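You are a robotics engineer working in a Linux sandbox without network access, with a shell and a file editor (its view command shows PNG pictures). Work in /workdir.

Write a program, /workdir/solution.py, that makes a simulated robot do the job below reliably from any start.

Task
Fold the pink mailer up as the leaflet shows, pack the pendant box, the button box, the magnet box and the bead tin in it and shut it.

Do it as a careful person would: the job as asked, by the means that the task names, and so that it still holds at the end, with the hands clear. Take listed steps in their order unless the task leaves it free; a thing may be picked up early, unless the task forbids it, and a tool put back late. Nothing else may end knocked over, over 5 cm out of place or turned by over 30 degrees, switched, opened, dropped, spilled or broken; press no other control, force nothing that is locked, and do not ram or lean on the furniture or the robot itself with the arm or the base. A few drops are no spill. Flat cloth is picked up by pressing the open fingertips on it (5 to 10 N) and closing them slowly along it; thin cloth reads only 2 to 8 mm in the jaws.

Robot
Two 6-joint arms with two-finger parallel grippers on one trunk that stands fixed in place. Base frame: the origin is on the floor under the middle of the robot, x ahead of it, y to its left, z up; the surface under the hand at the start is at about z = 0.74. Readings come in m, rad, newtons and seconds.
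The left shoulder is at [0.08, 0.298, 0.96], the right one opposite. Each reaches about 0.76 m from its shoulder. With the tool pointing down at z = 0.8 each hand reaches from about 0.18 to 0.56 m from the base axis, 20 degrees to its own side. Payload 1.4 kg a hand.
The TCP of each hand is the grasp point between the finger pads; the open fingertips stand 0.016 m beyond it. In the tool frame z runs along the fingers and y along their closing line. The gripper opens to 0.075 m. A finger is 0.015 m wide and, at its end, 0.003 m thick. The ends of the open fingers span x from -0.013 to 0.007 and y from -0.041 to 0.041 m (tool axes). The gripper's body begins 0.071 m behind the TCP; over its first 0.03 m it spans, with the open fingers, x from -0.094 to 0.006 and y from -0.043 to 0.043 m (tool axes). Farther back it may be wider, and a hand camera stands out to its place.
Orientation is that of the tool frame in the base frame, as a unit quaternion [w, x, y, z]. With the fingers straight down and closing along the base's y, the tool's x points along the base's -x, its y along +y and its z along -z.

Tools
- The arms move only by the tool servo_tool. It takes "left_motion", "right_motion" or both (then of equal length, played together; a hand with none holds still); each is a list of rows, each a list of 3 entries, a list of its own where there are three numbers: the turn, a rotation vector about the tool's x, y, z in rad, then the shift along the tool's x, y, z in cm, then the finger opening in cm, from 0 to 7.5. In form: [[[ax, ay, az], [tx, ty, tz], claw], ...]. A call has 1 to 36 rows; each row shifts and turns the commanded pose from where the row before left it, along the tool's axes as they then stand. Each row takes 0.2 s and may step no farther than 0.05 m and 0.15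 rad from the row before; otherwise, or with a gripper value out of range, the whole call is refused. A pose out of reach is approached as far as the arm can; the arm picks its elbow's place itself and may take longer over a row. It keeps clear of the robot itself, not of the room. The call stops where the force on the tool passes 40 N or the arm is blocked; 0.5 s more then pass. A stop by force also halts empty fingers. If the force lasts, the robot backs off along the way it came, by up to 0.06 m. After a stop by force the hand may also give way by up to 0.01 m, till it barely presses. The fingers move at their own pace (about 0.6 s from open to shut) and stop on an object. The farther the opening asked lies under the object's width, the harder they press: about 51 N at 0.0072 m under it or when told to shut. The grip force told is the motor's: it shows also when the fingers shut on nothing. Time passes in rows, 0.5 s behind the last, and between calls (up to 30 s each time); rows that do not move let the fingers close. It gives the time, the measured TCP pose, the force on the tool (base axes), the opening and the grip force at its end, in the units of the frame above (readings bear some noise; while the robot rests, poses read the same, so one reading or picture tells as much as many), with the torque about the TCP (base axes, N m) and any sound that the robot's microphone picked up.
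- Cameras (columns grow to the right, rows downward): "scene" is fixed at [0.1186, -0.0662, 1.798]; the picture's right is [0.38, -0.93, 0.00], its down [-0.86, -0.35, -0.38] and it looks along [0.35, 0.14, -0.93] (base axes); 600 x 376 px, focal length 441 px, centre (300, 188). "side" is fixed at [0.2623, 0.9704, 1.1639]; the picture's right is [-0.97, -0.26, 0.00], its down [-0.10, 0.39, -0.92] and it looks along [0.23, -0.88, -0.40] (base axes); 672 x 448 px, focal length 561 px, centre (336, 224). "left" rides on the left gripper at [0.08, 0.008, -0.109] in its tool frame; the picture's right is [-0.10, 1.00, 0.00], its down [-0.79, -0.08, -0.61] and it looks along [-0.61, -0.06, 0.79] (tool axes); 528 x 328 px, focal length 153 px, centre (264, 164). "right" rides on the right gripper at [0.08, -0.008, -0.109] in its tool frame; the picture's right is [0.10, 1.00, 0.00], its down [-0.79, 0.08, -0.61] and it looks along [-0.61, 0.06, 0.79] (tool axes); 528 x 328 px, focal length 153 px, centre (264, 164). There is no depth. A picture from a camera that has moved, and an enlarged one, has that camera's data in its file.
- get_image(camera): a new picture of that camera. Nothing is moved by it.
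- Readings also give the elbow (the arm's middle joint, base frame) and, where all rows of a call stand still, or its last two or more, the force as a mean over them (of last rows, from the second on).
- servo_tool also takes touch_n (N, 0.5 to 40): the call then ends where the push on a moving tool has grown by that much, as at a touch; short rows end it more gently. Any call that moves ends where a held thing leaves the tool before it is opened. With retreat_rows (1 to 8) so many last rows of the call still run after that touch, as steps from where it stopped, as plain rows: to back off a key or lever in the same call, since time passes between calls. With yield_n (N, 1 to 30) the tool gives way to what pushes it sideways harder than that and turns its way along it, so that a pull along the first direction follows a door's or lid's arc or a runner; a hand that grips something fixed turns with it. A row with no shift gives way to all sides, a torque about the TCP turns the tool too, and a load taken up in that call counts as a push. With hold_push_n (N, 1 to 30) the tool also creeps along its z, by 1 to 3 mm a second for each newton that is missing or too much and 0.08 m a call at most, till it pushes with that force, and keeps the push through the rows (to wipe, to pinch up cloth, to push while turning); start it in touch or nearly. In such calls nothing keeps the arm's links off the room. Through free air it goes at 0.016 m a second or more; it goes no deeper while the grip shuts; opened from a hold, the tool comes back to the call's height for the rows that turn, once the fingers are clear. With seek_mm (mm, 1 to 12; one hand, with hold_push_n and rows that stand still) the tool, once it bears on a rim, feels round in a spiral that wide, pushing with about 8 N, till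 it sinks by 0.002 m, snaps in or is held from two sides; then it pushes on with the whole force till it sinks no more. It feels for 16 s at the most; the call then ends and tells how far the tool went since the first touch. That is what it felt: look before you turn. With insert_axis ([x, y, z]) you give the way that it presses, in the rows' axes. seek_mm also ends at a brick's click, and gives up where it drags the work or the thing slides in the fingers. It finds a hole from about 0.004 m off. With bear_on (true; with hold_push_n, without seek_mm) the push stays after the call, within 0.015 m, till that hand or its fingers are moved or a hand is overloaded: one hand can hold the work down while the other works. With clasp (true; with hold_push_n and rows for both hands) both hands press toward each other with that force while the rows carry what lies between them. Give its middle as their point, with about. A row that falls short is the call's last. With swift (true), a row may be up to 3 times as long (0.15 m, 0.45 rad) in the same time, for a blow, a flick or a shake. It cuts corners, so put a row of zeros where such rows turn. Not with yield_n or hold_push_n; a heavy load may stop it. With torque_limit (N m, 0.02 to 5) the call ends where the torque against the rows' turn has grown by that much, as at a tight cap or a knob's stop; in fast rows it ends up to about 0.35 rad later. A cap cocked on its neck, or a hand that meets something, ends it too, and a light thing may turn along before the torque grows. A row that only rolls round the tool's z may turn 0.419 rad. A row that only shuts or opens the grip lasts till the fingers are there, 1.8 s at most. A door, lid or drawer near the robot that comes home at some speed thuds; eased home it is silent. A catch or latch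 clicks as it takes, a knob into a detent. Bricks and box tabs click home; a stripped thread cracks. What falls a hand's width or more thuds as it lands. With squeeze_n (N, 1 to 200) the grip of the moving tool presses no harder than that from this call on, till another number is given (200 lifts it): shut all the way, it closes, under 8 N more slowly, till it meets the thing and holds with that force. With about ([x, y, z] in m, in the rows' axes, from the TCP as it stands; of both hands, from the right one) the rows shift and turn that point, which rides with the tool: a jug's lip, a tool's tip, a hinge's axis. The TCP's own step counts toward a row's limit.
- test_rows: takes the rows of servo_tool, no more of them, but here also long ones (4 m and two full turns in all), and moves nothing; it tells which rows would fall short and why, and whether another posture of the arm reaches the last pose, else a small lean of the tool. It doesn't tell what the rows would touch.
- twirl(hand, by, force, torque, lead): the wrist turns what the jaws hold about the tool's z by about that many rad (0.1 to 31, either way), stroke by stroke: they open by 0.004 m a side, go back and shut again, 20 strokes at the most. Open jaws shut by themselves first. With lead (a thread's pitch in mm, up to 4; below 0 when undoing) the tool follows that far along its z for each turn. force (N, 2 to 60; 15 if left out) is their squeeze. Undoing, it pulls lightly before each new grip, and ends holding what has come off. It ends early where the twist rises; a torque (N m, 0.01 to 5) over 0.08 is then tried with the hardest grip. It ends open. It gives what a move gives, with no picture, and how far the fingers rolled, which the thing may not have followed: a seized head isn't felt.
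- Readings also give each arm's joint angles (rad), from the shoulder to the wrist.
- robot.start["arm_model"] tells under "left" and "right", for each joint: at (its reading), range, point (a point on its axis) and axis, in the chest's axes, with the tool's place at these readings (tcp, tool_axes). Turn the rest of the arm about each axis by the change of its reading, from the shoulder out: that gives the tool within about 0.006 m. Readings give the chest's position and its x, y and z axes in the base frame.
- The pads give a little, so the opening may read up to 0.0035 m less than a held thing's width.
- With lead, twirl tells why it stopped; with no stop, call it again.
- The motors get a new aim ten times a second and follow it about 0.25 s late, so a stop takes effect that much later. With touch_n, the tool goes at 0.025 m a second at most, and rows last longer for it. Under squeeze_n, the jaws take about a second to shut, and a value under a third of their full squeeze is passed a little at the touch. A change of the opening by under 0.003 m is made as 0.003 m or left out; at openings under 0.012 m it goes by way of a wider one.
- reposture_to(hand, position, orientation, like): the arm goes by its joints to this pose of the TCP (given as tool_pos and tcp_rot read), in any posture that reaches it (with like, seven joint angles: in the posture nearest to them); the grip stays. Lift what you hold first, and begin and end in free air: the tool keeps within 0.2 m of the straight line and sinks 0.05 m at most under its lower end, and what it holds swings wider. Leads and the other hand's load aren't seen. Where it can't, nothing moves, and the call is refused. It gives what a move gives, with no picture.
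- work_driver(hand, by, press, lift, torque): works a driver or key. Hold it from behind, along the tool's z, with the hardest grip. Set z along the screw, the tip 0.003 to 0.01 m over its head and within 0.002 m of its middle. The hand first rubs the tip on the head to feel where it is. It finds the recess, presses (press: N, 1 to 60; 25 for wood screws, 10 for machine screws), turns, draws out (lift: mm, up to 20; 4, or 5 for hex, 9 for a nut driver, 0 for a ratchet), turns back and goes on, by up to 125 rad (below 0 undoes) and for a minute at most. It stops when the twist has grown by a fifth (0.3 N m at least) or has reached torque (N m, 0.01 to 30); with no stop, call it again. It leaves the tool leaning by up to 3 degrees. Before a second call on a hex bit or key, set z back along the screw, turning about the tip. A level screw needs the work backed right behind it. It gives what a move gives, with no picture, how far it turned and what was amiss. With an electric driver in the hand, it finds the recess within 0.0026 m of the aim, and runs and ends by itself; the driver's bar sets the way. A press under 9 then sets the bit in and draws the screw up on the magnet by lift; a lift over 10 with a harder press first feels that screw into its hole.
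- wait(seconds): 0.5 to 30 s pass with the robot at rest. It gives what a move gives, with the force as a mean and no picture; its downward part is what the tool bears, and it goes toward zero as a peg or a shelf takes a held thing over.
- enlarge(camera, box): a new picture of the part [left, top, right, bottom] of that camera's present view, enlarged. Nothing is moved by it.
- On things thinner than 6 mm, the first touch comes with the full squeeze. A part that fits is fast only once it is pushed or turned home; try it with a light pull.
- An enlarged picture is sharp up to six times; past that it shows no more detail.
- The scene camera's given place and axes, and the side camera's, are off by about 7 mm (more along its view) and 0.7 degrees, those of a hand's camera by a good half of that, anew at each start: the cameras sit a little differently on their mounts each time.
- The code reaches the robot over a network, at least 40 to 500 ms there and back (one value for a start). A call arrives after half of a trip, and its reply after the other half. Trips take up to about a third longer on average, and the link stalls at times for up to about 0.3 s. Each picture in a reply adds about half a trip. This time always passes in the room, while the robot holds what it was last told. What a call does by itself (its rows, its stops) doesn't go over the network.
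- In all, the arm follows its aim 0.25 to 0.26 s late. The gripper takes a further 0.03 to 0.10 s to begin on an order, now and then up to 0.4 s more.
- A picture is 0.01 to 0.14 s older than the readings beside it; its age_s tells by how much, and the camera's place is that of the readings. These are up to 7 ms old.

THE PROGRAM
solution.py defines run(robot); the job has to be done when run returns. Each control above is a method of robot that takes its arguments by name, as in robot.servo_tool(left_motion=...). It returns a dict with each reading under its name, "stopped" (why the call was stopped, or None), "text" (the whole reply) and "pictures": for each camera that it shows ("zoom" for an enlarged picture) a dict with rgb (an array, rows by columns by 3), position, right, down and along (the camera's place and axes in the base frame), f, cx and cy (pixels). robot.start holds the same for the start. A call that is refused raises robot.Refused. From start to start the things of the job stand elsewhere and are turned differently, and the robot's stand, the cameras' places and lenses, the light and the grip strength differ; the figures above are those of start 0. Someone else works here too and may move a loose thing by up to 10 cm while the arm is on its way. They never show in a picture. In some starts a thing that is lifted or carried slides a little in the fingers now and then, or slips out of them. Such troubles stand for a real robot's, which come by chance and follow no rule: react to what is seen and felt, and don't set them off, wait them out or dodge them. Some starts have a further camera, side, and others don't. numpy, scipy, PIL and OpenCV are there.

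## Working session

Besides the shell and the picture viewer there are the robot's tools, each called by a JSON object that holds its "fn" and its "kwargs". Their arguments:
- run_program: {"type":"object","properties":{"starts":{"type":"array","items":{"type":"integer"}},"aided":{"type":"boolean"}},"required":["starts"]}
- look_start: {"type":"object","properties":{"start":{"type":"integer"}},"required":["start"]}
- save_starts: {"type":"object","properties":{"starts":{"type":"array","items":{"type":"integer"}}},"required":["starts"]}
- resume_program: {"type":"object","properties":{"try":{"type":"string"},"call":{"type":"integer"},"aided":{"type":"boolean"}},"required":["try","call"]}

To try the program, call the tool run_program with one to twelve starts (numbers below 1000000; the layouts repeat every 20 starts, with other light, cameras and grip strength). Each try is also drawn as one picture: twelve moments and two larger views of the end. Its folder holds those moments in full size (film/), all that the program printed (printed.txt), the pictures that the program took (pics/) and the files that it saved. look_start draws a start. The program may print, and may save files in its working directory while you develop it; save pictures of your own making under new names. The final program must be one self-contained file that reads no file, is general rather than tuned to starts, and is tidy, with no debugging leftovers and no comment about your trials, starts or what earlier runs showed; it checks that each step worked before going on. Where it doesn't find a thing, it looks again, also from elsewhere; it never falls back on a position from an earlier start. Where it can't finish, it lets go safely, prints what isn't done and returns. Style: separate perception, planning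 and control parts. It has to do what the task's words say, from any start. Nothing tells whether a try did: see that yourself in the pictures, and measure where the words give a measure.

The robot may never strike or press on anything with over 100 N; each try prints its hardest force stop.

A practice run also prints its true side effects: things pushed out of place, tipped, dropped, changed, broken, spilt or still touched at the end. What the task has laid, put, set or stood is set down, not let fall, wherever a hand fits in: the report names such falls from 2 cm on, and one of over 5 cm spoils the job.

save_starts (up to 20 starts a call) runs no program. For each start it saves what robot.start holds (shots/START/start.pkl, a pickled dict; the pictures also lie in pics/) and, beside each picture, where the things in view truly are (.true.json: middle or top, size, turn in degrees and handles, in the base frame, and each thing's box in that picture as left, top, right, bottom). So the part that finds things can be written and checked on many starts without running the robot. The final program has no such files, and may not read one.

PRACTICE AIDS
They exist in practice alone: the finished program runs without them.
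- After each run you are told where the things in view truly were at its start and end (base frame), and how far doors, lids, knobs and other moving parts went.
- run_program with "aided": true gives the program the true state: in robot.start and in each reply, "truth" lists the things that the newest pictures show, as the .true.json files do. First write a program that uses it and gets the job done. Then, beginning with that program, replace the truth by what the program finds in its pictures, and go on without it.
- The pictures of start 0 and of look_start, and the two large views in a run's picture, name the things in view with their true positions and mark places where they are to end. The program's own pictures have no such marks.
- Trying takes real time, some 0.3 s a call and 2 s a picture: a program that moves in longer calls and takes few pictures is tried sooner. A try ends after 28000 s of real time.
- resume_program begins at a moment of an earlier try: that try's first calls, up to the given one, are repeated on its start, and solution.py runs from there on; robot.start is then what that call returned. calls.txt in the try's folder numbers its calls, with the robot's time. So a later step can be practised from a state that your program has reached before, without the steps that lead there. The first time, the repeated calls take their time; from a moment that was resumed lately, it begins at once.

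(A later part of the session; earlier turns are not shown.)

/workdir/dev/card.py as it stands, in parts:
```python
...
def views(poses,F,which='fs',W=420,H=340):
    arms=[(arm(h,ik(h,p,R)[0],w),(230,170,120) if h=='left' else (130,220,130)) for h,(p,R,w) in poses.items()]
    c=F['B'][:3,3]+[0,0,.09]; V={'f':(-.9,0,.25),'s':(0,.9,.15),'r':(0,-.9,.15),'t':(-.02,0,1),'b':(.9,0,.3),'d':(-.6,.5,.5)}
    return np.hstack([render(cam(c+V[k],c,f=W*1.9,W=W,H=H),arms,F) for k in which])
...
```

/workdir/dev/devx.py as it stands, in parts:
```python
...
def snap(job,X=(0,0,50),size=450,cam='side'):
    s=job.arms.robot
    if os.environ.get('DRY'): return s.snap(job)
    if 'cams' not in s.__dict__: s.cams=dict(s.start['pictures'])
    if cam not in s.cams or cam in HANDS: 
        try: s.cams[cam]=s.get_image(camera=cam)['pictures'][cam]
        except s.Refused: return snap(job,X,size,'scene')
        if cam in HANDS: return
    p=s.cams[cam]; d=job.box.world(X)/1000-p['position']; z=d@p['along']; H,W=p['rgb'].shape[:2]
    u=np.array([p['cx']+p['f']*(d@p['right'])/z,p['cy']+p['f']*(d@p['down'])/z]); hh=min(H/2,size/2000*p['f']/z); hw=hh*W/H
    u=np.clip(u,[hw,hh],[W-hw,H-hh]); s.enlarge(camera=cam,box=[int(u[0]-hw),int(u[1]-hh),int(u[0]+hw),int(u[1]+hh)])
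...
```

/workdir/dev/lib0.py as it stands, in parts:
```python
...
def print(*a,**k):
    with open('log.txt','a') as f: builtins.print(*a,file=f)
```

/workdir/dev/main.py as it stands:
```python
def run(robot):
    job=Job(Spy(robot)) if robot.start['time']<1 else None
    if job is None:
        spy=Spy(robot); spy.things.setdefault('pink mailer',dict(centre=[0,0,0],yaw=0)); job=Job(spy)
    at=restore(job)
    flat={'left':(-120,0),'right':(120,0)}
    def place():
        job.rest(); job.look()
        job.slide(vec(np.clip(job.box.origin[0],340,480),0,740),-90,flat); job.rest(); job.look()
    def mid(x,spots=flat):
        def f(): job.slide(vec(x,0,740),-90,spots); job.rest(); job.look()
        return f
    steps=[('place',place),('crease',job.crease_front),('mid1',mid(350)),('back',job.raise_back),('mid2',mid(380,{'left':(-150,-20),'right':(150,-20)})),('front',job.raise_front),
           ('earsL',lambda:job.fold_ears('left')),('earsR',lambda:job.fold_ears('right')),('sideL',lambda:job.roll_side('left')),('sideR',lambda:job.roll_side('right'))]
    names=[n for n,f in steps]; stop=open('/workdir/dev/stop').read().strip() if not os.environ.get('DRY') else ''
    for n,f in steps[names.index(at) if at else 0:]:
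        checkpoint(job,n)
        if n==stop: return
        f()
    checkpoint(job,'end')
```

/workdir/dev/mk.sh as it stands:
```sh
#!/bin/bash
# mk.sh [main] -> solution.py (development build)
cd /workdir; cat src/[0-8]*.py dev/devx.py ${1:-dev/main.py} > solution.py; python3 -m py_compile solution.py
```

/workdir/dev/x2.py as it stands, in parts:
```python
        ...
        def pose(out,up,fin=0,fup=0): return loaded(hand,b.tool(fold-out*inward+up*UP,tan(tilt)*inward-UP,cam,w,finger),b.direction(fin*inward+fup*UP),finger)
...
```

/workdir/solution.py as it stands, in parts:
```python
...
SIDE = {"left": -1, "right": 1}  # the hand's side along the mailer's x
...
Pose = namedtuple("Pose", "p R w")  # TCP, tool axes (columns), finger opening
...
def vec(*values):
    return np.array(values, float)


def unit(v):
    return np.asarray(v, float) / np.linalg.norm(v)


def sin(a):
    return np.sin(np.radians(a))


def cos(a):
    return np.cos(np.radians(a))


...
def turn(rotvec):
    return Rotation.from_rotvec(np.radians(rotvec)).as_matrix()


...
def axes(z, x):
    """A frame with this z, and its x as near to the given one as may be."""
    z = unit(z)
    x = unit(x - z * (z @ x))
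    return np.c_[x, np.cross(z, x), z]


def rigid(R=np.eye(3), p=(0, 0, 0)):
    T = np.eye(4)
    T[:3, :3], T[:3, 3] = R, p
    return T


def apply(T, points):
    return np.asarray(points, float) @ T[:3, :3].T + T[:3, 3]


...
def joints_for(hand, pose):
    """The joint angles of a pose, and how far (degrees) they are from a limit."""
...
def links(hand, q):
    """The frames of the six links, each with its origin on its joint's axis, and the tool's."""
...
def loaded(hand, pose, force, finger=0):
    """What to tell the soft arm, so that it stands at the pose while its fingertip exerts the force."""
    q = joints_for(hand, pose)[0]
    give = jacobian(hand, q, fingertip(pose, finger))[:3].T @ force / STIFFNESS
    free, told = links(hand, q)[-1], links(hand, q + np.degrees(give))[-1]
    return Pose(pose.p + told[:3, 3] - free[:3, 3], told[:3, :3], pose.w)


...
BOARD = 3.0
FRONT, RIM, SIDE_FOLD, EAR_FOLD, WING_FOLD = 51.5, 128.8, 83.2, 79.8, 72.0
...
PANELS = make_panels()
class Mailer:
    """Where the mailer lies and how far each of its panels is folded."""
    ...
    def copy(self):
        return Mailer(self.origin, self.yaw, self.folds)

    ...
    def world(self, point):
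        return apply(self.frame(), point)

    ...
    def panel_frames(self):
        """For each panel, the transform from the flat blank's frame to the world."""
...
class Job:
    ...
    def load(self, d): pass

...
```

```bash
cd /workdir; head -19 runs/026_start16/log.txt | cut -c1-170; for s in 16 28 57; do echo $s; grep -E "down|lift|held|\[[0-9]+\]" runs/026_start$s/log.txt | sed -E 's/ down.*//; s/ w[0-9]+//' | cut -c1-110 | paste - - - | cut -d' ' -f3- ; done
```

```text
   look [384.   4.] -94.0  unseen: 
4 t7 N 12 tilt 14 down |l [ -27 -141    0] lag[ 1 -1 -4] F[-1 -2 14] w60 |r [ 7 19  3] lag[  6  -5 -10] F[ 0 -1 19] | 
5 t10  edge |l [ -27 -131    1] lag[ 7 23  4] F[ 0 -9  6] w61 |r [11 11 -3] lag[ 32 -39 -17] F[ 0  4 25] | 
6 t11  push |l [ -27 -130    2] lag[14 39 11] F[  2 -10   4] w61 | 
7 t13  lift |l [ -27 -126   23] lag[14 41 15] F[ -2 -10   0] w61 | FW=15
8 t16  held |l [ -27 -126   23] lag[14 41 15] F[ -1 -10  -1] w61 | 
   look [384.   3.] -94.0 FW=4 unseen: 
13 t23 N 8 tilt 14 down |l [ -28 -141    1] lag[ 1 -2 -5] F[ 1 -1 11] w60 |r [ 6 21  3] lag[  7  -7 -11] F[ 0  0 19] | FW=4
14 t26  edge |l [ -28 -130    1] lag[ 9 22  4] F[-2 -7  5] w61 |r [10 13 -3] lag[ 30 -32 -17] F[-2  2 25] | 
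15 t27  push |l [ -28 -129    2] lag[11 26  6] F[ 0 -7  1] w61 | 
16 t29  lift |l [ -28 -125   23] lag[10 28 10] F[-1 -7 -1] w61 | FW=19
17 t33  held |l [ -28 -125   23] lag[10 28 10] F[-1 -8 -1] w61 | 
   look [384.   3.] -94.0 FW=8 unseen: 
22 t39 N 16 tilt 14 down |l [ -26 -141    1] lag[ 0 -1 -5] F[ 0 -2 10] w60 |r [ 5 19  3] lag[  8  -6 -10] F[ 1  0 20] | FW=8
23 t42  edge |l [ -26 -129    1] lag[ 6 21  4] F[ 0 -8  6] w60 |r [ 9 10 -5] lag[ 34 -46 -15] F[-1  5 26] | 
24 t43  push |l [ -26 -126    2] lag[17 51 17] F[ -3 -16   4] w62 | 
   [25] left hand out of reach, approached as far as the arm can: row 3 (row 3: the arm would meet the other arm; short by 0.005 m and 0.0 rad)
25 t45  lift |l [ -28 -122    8] lag[0 0 0] F[ -1 -14  -1] w61 |box [0 2] -1 t0 | FW=11
26 t49  held |l [ -28 -122    8] lag[0 0 0] F[ -2 -13   1] w61 |box [0 2] -1 t0 | 
16
N 12 tilt 14	7 t13  lift |l [ -27 -126   23] lag[14 41 15] F[ -2 -10   0] | FW=15	8 t16  held |l [ -27 -126   23] lag[14 41 15] F[ -1 -10  -1] | 
N 8 tilt 14	16 t29  lift |l [ -28 -125   23] lag[10 28 10] F[-1 -7 -1] | FW=19	17 t33  held |l [ -28 -125   23] lag[10 28 10] F[-1 -8 -1] | 
N 16 tilt 14	   [25] left hand out of reach, approached as far as the arm can: row 3 (row 3: the arm would meet the other a	25 t45  lift |l [ -28 -122    8] lag[0 0 0] F[ -1 -14  -1] |box [0 2] -1 t0 | FW=11
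 held |l [ -28 -122    8] lag[0 0 0] F[ -2 -13   1] |box [0 2] -1 t0 | 	   [27] left hand out of reach, approached as far as the arm can: row 1 (row 1: the arm would meet the other a	   [28] stopped in row 2 (right hand): the force on the tool passed its limit at 40 N (the readings are from a
N 12 tilt 22	34 t60  lift |l [-22 -95  32] lag[ 6 11  6] F[-1 -2 -2] | FW=45	35 t64  held |l [-22 -94  33] lag[ 6 10  6] F[ 0 -4 -1] | 
N 12 tilt 10	   [41] left hand out of reach, approached as far as the arm can: row 10 (row 10: the arm would meet the other	   [42] left hand out of reach, approached as far as the arm can: row 1 (row 1: the arm would meet the other a
 [43] left hand out of reach, approached as far as the arm can: row 1 (row 1: the arm would meet the other a	43 t76  lift |l [ -28 -124    1] lag[0 0 0] F[ 0 -4  5] | 	44 t79  held |l [ -28 -124    1] lag[0 0 0] F[ 0 -4  5] | 
 [45] left hand out of reach, approached as far as the arm can: row 1 (row 1: the arm would meet the other a	49 t85 N 12 tilt 14	   [51] left hand out of reach, approached as far as the arm can: row 1 (row 1: the arm would meet the other a
 [52] left hand out of reach, approached as far as the arm can: row 1 (row 1: the arm would meet the other a	52 t90  lift |l [-15 -94   3] lag[0 0 0] F[-1 -3  1] |box [2 4] +0 t0 | 	53 t94  held |l [-15 -94   3] lag[0 0 0] F[ 0 -4  1] |box [2 4] +0 t0 | 
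 [54] left hand out of reach, approached as far as the arm can: row 1 (row 1: the arm would meet the other a		
28
N 8 tilt 14	   [7] left hand out of reach, approached as far as the arm can: row 5 (row 5: the arm would meet the other ar	7 t11  lift |l [ -26 -123   20] lag[0 0 0] F[ 0 -6 -2] | FW=12
 held |l [-16 -98  26] lag[-10 -24  -9] F[ 1  1 -1] | FW=-0	   [9] left hand out of reach, approached as far as the arm can: row 1 (row 1: the arm would meet the other ar	13 t19 N 16 tilt 14
 [15] left hand out of reach, approached as far as the arm can: row 2 (row 2: the arm would meet the other a	   [16] left hand out of reach, approached as far as the arm can: row 1 (row 1: the arm would meet the other a	16 t23  lift |l [ -28 -124    3] lag[0 0 0] F[ -1 -10   4] | 
 held |l [ -28 -124    3] lag[0 0 0] F[ 0 -9  4] | 	   [18] left hand out of reach, approached as far as the arm can: row 1 (row 1: the arm would meet the other a	22 t31 N 12 tilt 22
 [24] left hand out of reach, approached as far as the arm can: row 1 (row 1: the arm would meet the other a	   [25] left hand out of reach, approached as far as the arm can: row 1 (row 1: the arm would meet the other a	25 t35  lift |l [ -2 -59  29] lag[0 0 0] F[0 0 0] | 
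 held |l [ -2 -59  29] lag[0 0 0] F[0 0 1] | 	   [27] left hand out of reach, approached as far as the arm can: row 1 (row 1: the arm would meet the other a	31 t44 N 12 tilt 10
 [32] left hand out of reach, approached as far as the arm can: row 8 (row 8: the arm would meet the other a	   [33] left hand out of reach, approached as far as the arm can: row 1 (row 1: the arm would meet the other a	   [34] left hand out of reach, approached as far as the arm can: row 1 (row 1: the arm would meet the other a
 lift |l [ -26 -126    3] lag[0 0 0] F[-1 -3  4] | 	35 t51  held |l [ -26 -126    3] lag[0 0 0] F[ 0 -4  3] | 	   [36] left hand out of reach, approached as far as the arm can: row 1 (row 1: the arm would meet the other a
N 12 tilt 14	   [42] left hand out of reach, approached as far as the arm can: row 2 (row 2: the arm would meet the other a	   [43] left hand out of reach, approached as far as the arm can: row 1 (row 1: the arm would meet the other a
 lift |l [ -28 -124    2] lag[0 0 0] F[ -1 -13  12] | 	44 t64  held |l [ -28 -124    2] lag[0 0 0] F[  0 -11  13] | 	   [45] left hand out of reach, approached as far as the arm can: row 1 (row 1: the arm would meet the other a
N 12 tilt 14	   [50] left hand out of reach, approached as far as the arm can: row 8 (row 8: the arm would meet the other a	   [51] left hand out of reach, approached as far as the arm can: row 1 (row 1: the arm would meet the other a
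 [52] left hand out of reach, approached as far as the arm can: row 1 (row 1: the arm would meet the other a	52 t72  lift |l [ -24 -124    3] lag[0 0 0] F[  1 -11  11] |box [1 0] +1 t0 | 	53 t76  held |l [ -24 -124    3] lag[0 0 0] F[  2 -10  11] |box [1 0] +1 t0 | 
 [54] left hand out of reach, approached as far as the arm can: row 1 (row 1: the arm would meet the other a		
57
N 16 tilt 14	   [6] left hand out of reach, approached as far as the arm can: row 2 (row 2: the arm would meet the other ar	   [7] left hand out of reach, approached as far as the arm can: row 1 (row 1: the arm would meet the other ar
 lift |l [-15 -87   2] lag[0 0 0] F[-1 -1  0] | 	8 t15  held |l [-15 -87   2] lag[0 0 0] F[-1  0 -1] | 	   [9] left hand out of reach, approached as far as the arm can: row 1 (row 1: the arm would meet the other ar
N 12 tilt 22	   [16] left hand out of reach, approached as far as the arm can: row 4 (row 4: the arm would meet the other a	16 t27  lift |l [-13 -62  24] lag[0 0 0] F[ 1  0 -2] | 
 held |l [-13 -62  24] lag[0 0 0] F[ 1 -1  0] | 	22 t37 N 12 tilt 10	   [23] left hand out of reach, approached as far as the arm can: row 10 (row 10: the arm would meet the other
 [24] left hand out of reach, approached as far as the arm can: row 1 (row 1: the arm would meet the other a	   [25] left hand out of reach, approached as far as the arm can: row 1 (row 1: the arm would meet the other a	25 t42  lift |l [ -25 -121   -2] lag[0 0 0] F[ 0 -4  7] | 
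 held |l [ -25 -121   -2] lag[0 0 0] F[ 0 -4  8] | 	   [27] left hand out of reach, approached as far as the arm can: row 1 (row 1: the arm would meet the other a	31 t52 N 12 tilt 14
 [33] left hand out of reach, approached as far as the arm can: row 2 (row 2: the arm would meet the other a	   [34] left hand out of reach, approached as far as the arm can: row 1 (row 1: the arm would meet the other a	34 t56  lift |l [ -18 -102   -2] lag[0 0 0] F[  1 -11  11] |box [1 5] +0 t0 | 
 held |l [ -18 -102   -2] lag[0 0 0] F[  0 -11  11] |box [1 5] +0 t0 | 	   [36] left hand out of reach, approached as far as the arm can: row 1 (row 1: the arm would meet the other a	40 t66 N 12 tilt 14
 [42] left hand out of reach, approached as far as the arm can: row 1 (row 1: the arm would meet the other a	   [43] left hand out of reach, approached as far as the arm can: row 1 (row 1: the arm would meet the other a	43 t71  lift |l [ -18 -106   -2] lag[0 0 0] F[  2 -10   8] | 
 held |l [ -18 -106   -2] lag[0 0 0] F[  3 -11   9] | 	   [45] left hand out of reach, approached as far as the arm can: row 1 (row 1: the arm would meet the other a	49 t80 N 8 tilt 14
 [51] left hand out of reach, approached as far as the arm can: row 1 (row 1: the arm would meet the other a	   [52] left hand out of reach, approached as far as the arm can: row 1 (row 1: the arm would meet the other a	52 t85  lift |l [-13 -73   9] lag[0 0 0] F[ 0 -1  0] | 
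 held |l [-13 -73   9] lag[0 0 0] F[-1  0  0] | 	   [54] left hand out of reach, approached as far as the arm can: row 1 (row 1: the arm would meet the other a	
```

```bash
cd /workdir
cat > src/20_vision.py <<'E'

# ----------------------------------------------------------------------------
# Perception
# ----------------------------------------------------------------------------

class View:
    """A picture with its camera."""

    def __init__(self, picture):
        self.rgb = np.asarray(picture["rgb"], np.float32)
        self.f, self.centre = picture["f"], vec(picture["cx"], picture["cy"])
        self.camera = rigid(np.c_[picture["right"], picture["down"], picture["along"]], 1000 * vec(*picture["position"]))
        self.hidden = np.zeros(self.rgb.shape[:2], np.uint8)
        smooth = cv2.GaussianBlur(self.rgb, (0, 0), 0.8)
        red, green, blue = np.moveaxis(smooth, -1, 0)
        self.pink = (red + blue - 2 * green) / (red + green + blue + 60)

    def project(self, points, camera=None):
        camera = self.camera if camera is None else camera
        seen = (np.asarray(points, float) - camera[:3, 3]) @ camera[:3, :3]
        return self.centre + self.f * seen[..., :2] / np.maximum(seen[..., 2:], 1.0)

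    def rays(self, pixels):
        flat = (np.asarray(pixels, float) - self.centre) / self.f
        return np.concatenate([flat, np.ones_like(flat[..., :1])], -1) @ self.camera[:3, :3].T

    def on_plane(self, pixels, z):
        rays = self.rays(pixels)
        return self.camera[:3, 3] + rays * ((z - self.camera[2, 3]) / rays[..., 2:])

    def sample(self, image, pixels, order=1, outside=0.0):
        """Pixel (i, j) covers the columns i to i + 1 and the rows j to j + 1."""
        return ndimage.map_coordinates(image, [pixels[..., 1] - 0.5, pixels[..., 0] - 0.5], order=order, cval=outside)

    def hide(self, solids, margin):
        """Marks what these convex solids cover, widened by a margin in mm."""
        for corners in solids:
            depth = (corners - self.camera[:3, 3]) @ self.camera[:3, 2]
            if (depth > 15).sum() > 2:
                hull = cv2.convexHull(np.clip(self.project(corners[depth > 15]), -5000, 5000).astype(np.int32))
                cv2.fillConvexPoly(self.hidden, hull, 1)
                cv2.polylines(self.hidden, [hull], True, 1, int(np.clip(2 * margin * self.f / depth[depth > 15].mean(), 1, 60)))


def gripper_solids(hand, w):
    """Convex pieces of a gripper, in tool axes."""
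    def block(*spans):
        return np.array(np.meshgrid(*spans), float).reshape(3, -1).T

    blade = ([(7, 0, 16), (-3, 0, 16), (7, 3, 16), (-3, 3, 16), (7, 0, -9), (-23, 0, -9), (7, 7, -9), (-23, 5, -9)],
             [(7, 0, -9), (-23, 0, -9), (7, 7, -9), (-23, 5, -9), (7, 0, -46), (-62, 0, -46), (7, 22, -46), (-62, 14, -46)],
             [(7, 0, -46), (-62, 0, -46), (7, 22, -46), (-62, 14, -46), (7, 0, -71), (7, 30, -71), (-92, 0, -58), (-92, 18, -71)])
    solids = [np.array(piece, float) * (1, f, 1) + (0, f * w / 2, 0) for f in (1, -1) for piece in blade]
    stalk = -8 * SIDE[hand]
    return solids + [block((-90, 6), (-45, 45), (-88, -71)), block((-73, -15), (-29, 29), (-135, -88)),
                     block((-20, 85), (stalk - 6, stalk + 6), (-134, -120)), block((70, 106), (stalk - 14, stalk + 14), (-135, -105))]


def arm_solids(hand, pose):
    """Convex pieces of a whole arm, in the world."""
    def rod(a, b, radius):
        ring = np.array([(cos(t), sin(t), 0) for t in range(0, 360, 45)]) @ axes(vec(*b) - a, vec(3, 5, 8)).T * radius * 1.08
        return np.r_[ring + a, ring + b]

    frames = links(hand, joints_for(hand, pose)[0])
    rods = ((1, (0, 0, 0), (0, 0, 264), 34), (1, (0, -48, 264), (0, 48, 264), 34), (2, (0, 0, 0), (-60, 0, 55), 33),
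            (2, (-60, 0, 45), (-60, 0, 245), 28), (3, (0, -35, 0), (0, 35, 0), 30), (3, (25, 0, -20), (25, 0, -55), 28),
            (3, (38, 0, -74), (92, 0, -74), 29), (4, (0, 0, 28), (0, 0, -36), 30))
    return ([apply(frames[link], rod(a, b, radius)) for link, a, b, radius in rods]
            + [apply(rigid(pose.R, pose.p), piece) for piece in gripper_solids(hand, pose.w)])


class Slab:
    """A panel as a convex solid, with points along the outlines of its two faces."""

    def __init__(self, name):
        outline = PANELS[name].outline
        folds = [p for n, p in PANELS.items() if p.parent and name in (n, p.parent)]
        planes, pink, points, tangents = [(0, 0, 1, -BOARD), (0, 0, -1, 0)], [True, True], [], []
        for a, b in zip(outline, np.roll(outline, -1, 0)):
            along = unit(b - a)
            out = vec(along[1], -along[0])
            out *= np.sign(out @ (a - outline.mean(0)))
            planes.append((*out, 0, -out @ a))
            pink.append(any(abs(out @ p.outward) > 0.999 and abs((a - p.fold) @ p.outward) < 1 for p in folds))
            count = int(np.linalg.norm(b - a) / 5)
            for share in (np.arange(count) + 0.5) / max(count, 1):
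                x, y = a + share * (b - a)
                if not (name == "front" and abs(x) < 13 and y < -RIM + 1 or name.endswith("inner") and abs(y) < 11):
                    points += [(x, y, 0), (x, y, BOARD)]
                    tangents += [(*along, 0)] * 2
        self.planes, self.pink = np.array(planes, float), np.array(pink)
        self.points, self.tangents = np.reshape(points, (-1, 3)), np.reshape(tangents, (-1, 3))


SLABS = {name: Slab(name) for name in PANELS}


def cast(frames, origin, rays):
    """For each ray, the depth at which it meets the mailer and whether it meets a pink face there."""
    depth, pink = np.full(len(rays), np.inf), np.zeros(len(rays), bool)
    for name, slab in SLABS.items():
        R, p = frames[name][:3, :3], frames[name][:3, 3]
        rate = rays @ (R @ slab.planes[:, :3].T)
        rate[np.abs(rate) < 1e-9] = 1e-9
        crossing = -(slab.planes[:, :3] @ (R.T @ (origin - p)) + slab.planes[:, 3]) / rate
        entering = np.where(rate < 0, crossing, -np.inf)
        enter = entering.max(1)
        hit = (enter < np.where(rate > 0, crossing, np.inf).min(1)) & (enter > 0) & (enter < depth)
        depth[hit], pink[hit] = enter[hit], slab.pink[entering.argmax(1)[hit]]
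    return depth, pink


OUTLINE_OWNER = np.array([name for name, slab in SLABS.items() for _ in slab.points])


def outline_points(frames, ahead=0.0):
    return np.concatenate([apply(frames[name], slab.points + ahead * slab.tangents) for name, slab in SLABS.items()])


def pink_borders(view, box):
    """The outline points at which the view should show pink ending: index, pixel, and direction away from the pink."""
    frames = box.panel_frames()
    points = outline_points(frames)
    pixels = view.project(points)
    tangents = view.project(outline_points(frames, 1.0)) - pixels
    length = np.linalg.norm(tangents, axis=1)
    depth = (points - view.camera[:3, 3]) @ view.camera[:3, 2]
    index = np.flatnonzero((depth > 25) & (length * depth / view.f > 0.25) & (view.sample(view.hidden, pixels, 0, 1) == 0))
    pixels, depth = pixels[index], depth[index]
    normals = tangents[index, ::-1] * (1, -1) / length[index, None]
    sides = [cast(frames, view.camera[:3, 3], view.rays(pixels + step * normals)) for step in (-1.5, -0.3, 0.3, 1.5)]
    pink = np.array([side[1] for side in sides])
    near = np.minimum(sides[1][0], sides[2][0]) > depth - 6
    keep = near & (pink[0] == pink[1]) & (pink[2] == pink[3]) & (pink[1] != pink[2])
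    return index[keep], pixels[keep], (normals * np.where(pink[1], 1, -1)[:, None])[keep], depth[keep]


def find_steps(view, pixels, normals, reach):
    """Along each normal, within reach (pixels), the offset of the best fall from pink, and its strength."""
    offsets = np.arange(-int(reach.max()) - 2, int(reach.max()) + 3)
    line = pixels[:, None] + offsets[:, None] * normals[:, None]
    across = normals[:, None, ::-1] * (1, -1)
    profile = sum(view.sample(view.pink, line + k * across) for k in (-1.5, 0, 1.5)) / 3
    fall = profile[:, :-2] - profile[:, 2:]
    fall[view.sample(view.hidden, line[:, 1:-1], 0, 1) > 0] = 0
    merit = np.minimum(fall, 0.08 + fall / 10) * np.exp(-(offsets[1:-1] / reach[:, None]) ** 2)
    merit[:, [0, -1]] = -1
    merit[:, 1:-1][(fall[:, 1:-1] < fall[:, :-2]) | (fall[:, 1:-1] < fall[:, 2:])] = -1
    rows, best = np.arange(len(pixels)), np.clip(merit.argmax(1), 1, fall.shape[1] - 2)
    before, peak, after = (fall[rows, best + k] for k in (-1, 0, 1))
    fine = np.clip((after - before) / np.maximum(2 * (2 * peak - before - after), 1e-6), -0.5, 0.5)
    found = offsets[1:-1][best] + fine
    return found, np.where(np.abs(found) <= reach, np.clip((peak - 0.012) / 0.03, 0, 1), 0)


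class Fit:
    """Fits the mailer, and if asked the cameras' poses, to the borders of the pink in some views.

    spread gives the unknowns, each with the standard deviation of its first guess: "x", "y", "z", "yaw" or
    a panel's name for the mailer, and (view number, 0 to 5) for a shift and a turn of a camera about its pivot."""

    def __init__(self, box, views, spread, pivots=None):
        self.start, self.views, self.names = box.copy(), views, list(spread)
        self.spread, self.values = vec(*spread.values()), np.zeros(len(spread))
        self.cameras = [view.camera for view in views]
        self.pivots = pivots or [view.camera[:3, 3] for view in views]

    def state(self, values):
        change = dict(zip(self.names, values))
        box = self.start.copy()
        box.origin += [change.get(axis, 0) for axis in "xyz"]
        box.yaw += change.get("yaw", 0)
        for name in box.folds:
            box.folds[name] += change.get(name, 0)
        cameras = []
        for i, (camera, pivot) in enumerate(zip(self.cameras, self.pivots)):
            move = vec(*[change.get((i, k), 0) for k in range(6)])
            R = turn(move[3:])
            cameras.append(rigid(R, pivot - R @ pivot + move[:3]) @ camera)
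        return box, cameras

    def measure(self, reach):
        """Looks for each border within reach (mm). Per view: index, found pixel, normal, weight, pixels per mm."""
        self.box, cameras = self.state(self.values)
        found = []
        for view, camera in zip(self.views, cameras):
            view.camera = camera
            index, pixels, normals, depth = pink_borders(view, self.box)
            if len(index):
                scale = view.f / depth
                offsets, weight = find_steps(view, pixels, normals, np.clip(reach * scale, 2, 80))
                found.append((view, index, pixels + offsets[:, None] * normals, normals, weight, scale))
        return found

    def misses(self, values, found):
        """How far (mm) each found border lies from the model's."""
        box, cameras = self.state(values)
        points = outline_points(box.panel_frames())
        return np.concatenate([((view.project(points[index], cameras[self.views.index(view)]) - pixels) * normals).sum(1) / scale
                               for view, index, pixels, normals, _, scale in found])

    def refine(self, reaches=(14, 10, 6, 4, 2.5, 2.5)):
        self.deviation, self.agreement = dict(zip(self.names, self.spread)), {}
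        for reach in reaches:
            found = self.measure(reach)
            if not found:
                return self
            weight = np.concatenate([f[4] for f in found])
            miss = self.misses(self.values, found)
            slopes = np.array([(self.misses(self.values + 0.1 * e, found) - miss) / 0.1 for e in np.eye(len(self.names))]).T
            step, noise = np.zeros(len(self.names)), max(reach / 3, 0.8)
            for _ in range(5):
                trust = weight / (1 + ((miss + slopes @ step) / noise) ** 2) ** 2 / (2 * noise) ** 2
                normal = slopes.T @ (slopes * trust[:, None]) + np.diag(self.spread ** -2.0)
                step = -np.linalg.solve(normal, slopes.T @ (trust * miss) + self.values / self.spread**2)
            self.values = self.values + step
        self.deviation = dict(zip(self.names, np.sqrt(np.diag(np.linalg.inv(normal)))))
        found = self.measure(2.5)
        if found:
            good = np.concatenate([f[4] for f in found]) * np.exp(-(self.misses(self.values, found) / 1.5) ** 2)
            owner = OUTLINE_OWNER[np.concatenate([f[1] for f in found])]
            self.agreement = {name: (good[owner == name].sum(), (owner == name).sum()) for name in PANELS}
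        return self

    def score(self, names=PANELS):
        """The share of these panels' expected borders that were found."""
        good, count = np.reshape([self.agreement.get(name, (0, 0)) for name in names], (-1, 2)).sum(0)
        return good / (count + 5)

E
cat >> dev/devx.py <<'E'
def overlay(view,box,scale=1):
    img=np.ascontiguousarray(np.clip(view.rgb,0,255).astype(np.uint8)[...,::-1]); img[view.hidden>0]=img[view.hidden>0]*.6+np.array([60,0,0])
    img=cv2.resize(img,None,fx=scale,fy=scale,interpolation=cv2.INTER_CUBIC)
    i,px,n,d=pink_borders(view,box)
    if len(i):
        o,w=find_steps(view,px,n,np.clip(2.5*view.f/d,2,80))
        for p,oo,ww,dd in zip(px,o,w,d): cv2.circle(img,tuple(((p*scale-.5)*16).astype(int)),20,(0,255,0) if ww>.4 and abs(oo)*dd/view.f<1.5 else (255,0,0),-1,cv2.LINE_AA,4)
    return img
def loadpic(f):
    import json; from PIL import Image
    d=json.load(open(f[:-4]+'.json')); d['rgb']=np.array(Image.open(f).convert('RGB')); return d
def sheet(ims,cols,out='/workdir/pics/m.png'):
    H=max(i.shape[0] for i in ims); W=max(i.shape[1] for i in ims); ims=[np.pad(i,((0,H-i.shape[0]),(0,W-i.shape[1]),(0,0))) for i in ims]; ims+=[ims[0]*0]*(-len(ims)%cols)
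    cv2.imwrite(out,np.vstack([np.hstack(ims[i:i+cols]) for i in range(0,len(ims),cols)]))
E
bash dev/mk.sh dev/x2.py; cat runs/025_start16/pics/002_zoom.json; cat > /tmp/h.py <<'E'
import sys; sys.path.insert(0,'/workdir')
from solution import *
np.set_printoptions(precision=1,suppress=True,linewidth=200)
out=[];ims=[]
for run in sys.argv[1:]:
  rec=pickle.load(open(f'/workdir/runs/{run}/rec.pkl','rb'))
  for d in rec:
    if 'pic' not in d: continue
    h=d['h']; p=Pose(*d['pose']); box=Mailer((384,4,740),-93.6); best=None; t=time.time()
    for g in ((0,0,0),(3,0,0),(-3,0,0),(0,3,0),(0,-3,0),(0,0,3),(0,0,-3)):
        v=View(d['pic']); v.hide([apply(rigid(p.R,p.p),s) for s in gripper_solids(h,p.w)[:8]],4)
        f=Fit(box,[v],{(0,k):(8 if k<3 else 5) for k in range(6)},[p.p]); f.values[3:]=g; f.refine()
        if best is None or f.score()>best.score(): best=f
        if best.score()>.8: break
    f=best; out.append((run,h,d['tag'],p,d['F'],f.values.copy(),f.score(),vec(*f.deviation.values())))
    print(h[0],d['tag'][0],'q',joints_for(h,p)[0].round(),'F',d['F'].round(),'shift',f.values[:3],'rot',f.values[3:],'tool',p.R.T@f.values[3:],'%.2f'%f.score())
    ims.append(overlay(f.views[0],f.box))
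pickle.dump([(a,b,c,tuple(d),*e) for a,b,c,d,*e in out],open('/tmp/hid.pkl','wb')); sheet(ims[0:12:2],3)
E
time python3 /tmp/h.py 025_start16
```

```text
{"position": [0.1927, -0.0647, 1.8274], "right": [0.3032, -0.9529, 0.0], "down": [-0.9225, -0.2935, -0.2508], "along": [0.239, 0.0761, -0.968], "f": 701.2, "cx": 286.6, "cy": 186.4, "age_s": 0.055}l f q [-27.  29. 105.  39. -15. -66.] F [-1.  1.  0.] shift [5.4 4.2 1.6] rot [ 0.8  1.  -2.3] tool [1.6 0.7 2. ] 0.57
l f q [-19.  37.  96.  43. -16.  15.] F [ 0. -0.  0.] shift [0.8 4.8 1.4] rot [ 0.6  1.9 -2.2] tool [-0.4  2.4  1.6] 0.44
l f q [-10.  24. 118.  27. -11.   8.] F [ 1. -0. -1.] shift [-1.9  3.2  2.5] rot [ 0.7  1.2 -2.2] tool [-0.3  1.7  1.9] 0.59
l f q [-10.  42. 102.  21. -43.  15.] F [-2.  1.  0.] shift [ 0.3  6.4 -2.4] rot [ 0.4 -0.  -1.3] tool [-0.2  0.9  0.9] 0.55
l f q [-41.  22. 116.  21.  15.  34.] F [ 0. -1. -1.] shift [ 1.1  9.7 -2.9] rot [ 2.3  1.7 -2.2] tool [-0.9  1.8  2.9] 0.59
l f q [-57.  30. 109.  29.  16. -38.] F [-0.  1.  0.] shift [ 7.4  9.9 -0.5] rot [ 2.6  1.  -2.2] tool [1.2 1.6 3. ] 0.51
l f q [-22.  53.  67.  33. -21.  28.] F [-4.  2.  1.] shift [-0.9  4.9 -3.9] rot [ 2.5  0.5 -1.3] tool [-2.1  1.2  1.5] 0.59
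l f q [-27.  36.  82.  58.  -9.  40.] F [ 3. -2. -1.] shift [-0.3  7.5 -0.3] rot [ 0.8  1.2 -2.1] tool [-1.1  1.3  1.9] 0.63
l f q [-27.  29. 105.  39. -15. -66.] F [ 2. -1. -0.] shift [5.1 3.9 1.5] rot [ 0.8  1.  -2.4] tool [1.7 0.8 2. ] 0.68
l f q [-40.  43.  95.  32. -13. -53.] F [-2.  2.  1.] shift [6.3 8.7 0.4] rot [ 0.9  0.9 -2.1] tool [1.5 0.9 1.7] 0.65
l p q [-40.  44.  95.  32. -13. -53.] F [-3.  3. 21.] shift [8.  8.6 3.3] rot [ 0.8  0.7 -2. ] tool [1.3 0.8 1.7] 0.66
l p q [-39.  47.  90.  36. -14. -53.] F [-4.  2. 21.] shift [6.  6.8 3.5] rot [ 0.5  1.1 -2.1] tool [1.6 0.5 1.7] 0.67
l f q [-34.  38. 105.  22.   3.  30.] F [-1. -1.  1.] shift [-0.2  8.3 -0.1] rot [ 1.5  1.5 -2.4] tool [-0.8  1.8  2.5] 0.59
l p q [-34.  39. 105.  22.   2.  30.] F [-4.  4. 22.] shift [1.3 8.7 2.4] rot [ 1.3  1.4 -2.3] tool [-0.7  1.7  2.3] 0.54
l p q [-33.  41. 101.  26.   1.  29.] F [-5.  2. 26.] shift [0.1 7.1 3.1] rot [ 1.   1.6 -2.4] tool [-0.5  1.9  2.4] 0.50
r f q [ 30.  27. 110.  34.  13.  55.] F [-2. -2. -0.] shift [4.  4.1 1.7] rot [-2.4 -1.3  1.6] tool [ 0.9  2.3 -1.9] 0.70
r f q [ 20.  32. 104.  37.  15. -25.] F [ 1. -0. -0.] shift [ 1.5 -0.4 -2.1] rot [-1.4 -0.6  2. ] tool [ 1.4 -0.1 -2.1] 0.66
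r f q [ 12.  18. 127.  22.   9. -18.] F [ 2.  1. -1.] shift [ 1.2 -0.8  0.3] rot [-1.7 -0.3  1.6] tool [ 1.4 -0.1 -1.9] 0.69
r f q [ 11.  36. 115.   7.  40. -26.] F [-1. -1.  1.] shift [ 1.  -0.2 -5. ] rot [-1.7 -1.2  1.2] tool [ 1.3 -0.1 -2. ] 0.67
r f q [ 44.  23. 113.  25. -19. -44.] F [0. 1. 0.] shift [ 2.8 -1.  -0.1] rot [-1.7 -0.2  1.6] tool [ 0.8 -0.3 -2.2] 0.61
r f q [ 59.  34. 102.  35. -18.  28.] F [-1. -1.  1.] shift [4.6 3.2 1.3] rot [-2.3 -1.2  1.4] tool [ 1.3  1.6 -2.1] 0.65
r f q [ 22.  48.  76.  26.  17. -35.] F [-4. -1.  0.] shift [ 2.3 -1.5 -4.3] rot [-1.9 -0.8  1.3] tool [ 1.3 -0.1 -2.1] 0.79
r f q [ 29.  33.  87.  54.   8. -49.] F [-3. -2. -0.] shift [ 0.6 -2.7 -3.3] rot [-1.1 -0.8  1.8] tool [ 0.8 -0.8 -1.9] 0.65
r f q [ 30.  26. 110.  35.  13.  55.] F [-2. -1.  0.] shift [3.9 4.5 1.8] rot [-2.4 -1.3  1.7] tool [ 0.9  2.3 -2. ] 0.72
r f q [41. 44. 94. 31. 11. 44.] F [-1. -1.  1.] shift [4.6 1.9 0.1] rot [-2.  -1.4  1.5] tool [ 1.   1.9 -1.9] 0.67
r p q [41. 45. 94. 30. 11. 44.] F [-2. -3. 21.] shift [5.4 2.6 2.9] rot [-1.8 -1.6  1.5] tool [ 1.2  1.7 -1.9] 0.66
r p q [40. 47. 90. 34. 13. 44.] F [-5. -2. 20.] shift [3.5 3.9 2.5] rot [-1.6 -1.3  1.7] tool [ 0.9  1.5 -1.9] 0.65
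r f q [ 36.  37. 106.  22.  -5. -39.] F [-0. -0.  1.] shift [ 2.1 -1.3 -0.7] rot [-1.4 -0.5  1.9] tool [ 0.8 -0.4 -2.2] 0.66
r p q [ 36.  39. 106.  22.  -5. -39.] F [-3. -3. 24.] shift [ 2.9 -1.2  1.6] rot [-1.3 -0.7  1.9] tool [ 0.7 -0.6 -2.2] 0.67
r p q [ 34.  40. 103.  25.  -3. -38.] F [-6. -2. 28.] shift [ 1.8 -0.   1.9] rot [-1.1 -0.4  2.1] tool [ 0.6 -0.3 -2.2] 0.65
real	0m31.437s
user	0m31.111s
sys	0m0.182s
```

```bash
cd /workdir; ls; ls src dev runs | head -100; wc -l src/*.py dev/*.py
```

```text
__pycache__
dev
log.txt
pics
runs
shots
solution.py
src
start0
dev:
an_or.py
card.py
devx.py
dry.py
e1.py
e2.py
e3.py
e4.py
gen_or.py
geom.py
kin0.py
lib0.py
main.py
mk.sh
model.py
mont.py
or_in.pkl
ov.py
rect0.npy
rect0.py
stop
x1.py
x2.py

runs:
002_start0
003_start0
004_start16
005_start16
006_start16
007_start10
008_start16
009_start16
010_start16
011_start16
012_start16
013_start16
014_start16
014_start36
015_start0
016_start16
016_start36
017_start36
018_start16
018_start36
019_start16
019_start36
020_start16
020_start36
021_start16
021_start36
022_start16
023_start16
023_start36
024_start16
024_start8
025_start16
025_start36
026_start16
026_start28
026_start57

src:
00_head.py
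10_geometry.py
20_vision.py
40_arms.py
60_fold.py
    9 src/00_head.py
  221 src/10_geometry.py
  230 src/20_vision.py
   84 src/40_arms.py
  302 src/60_fold.py
   13 dev/an_or.py
   79 dev/card.py
   92 dev/devx.py
   73 dev/dry.py
   27 dev/e1.py
   19 dev/e2.py
   14 dev/e3.py
   14 dev/e4.py
   22 dev/gen_or.py
   18 dev/geom.py
   14 dev/kin0.py
  133 dev/lib0.py
   20 dev/main.py
   80 dev/model.py
   18 dev/mont.py
    9 dev/ov.py
   30 dev/rect0.py
   21 dev/x1.py
   23 dev/x2.py
 1565 total
```

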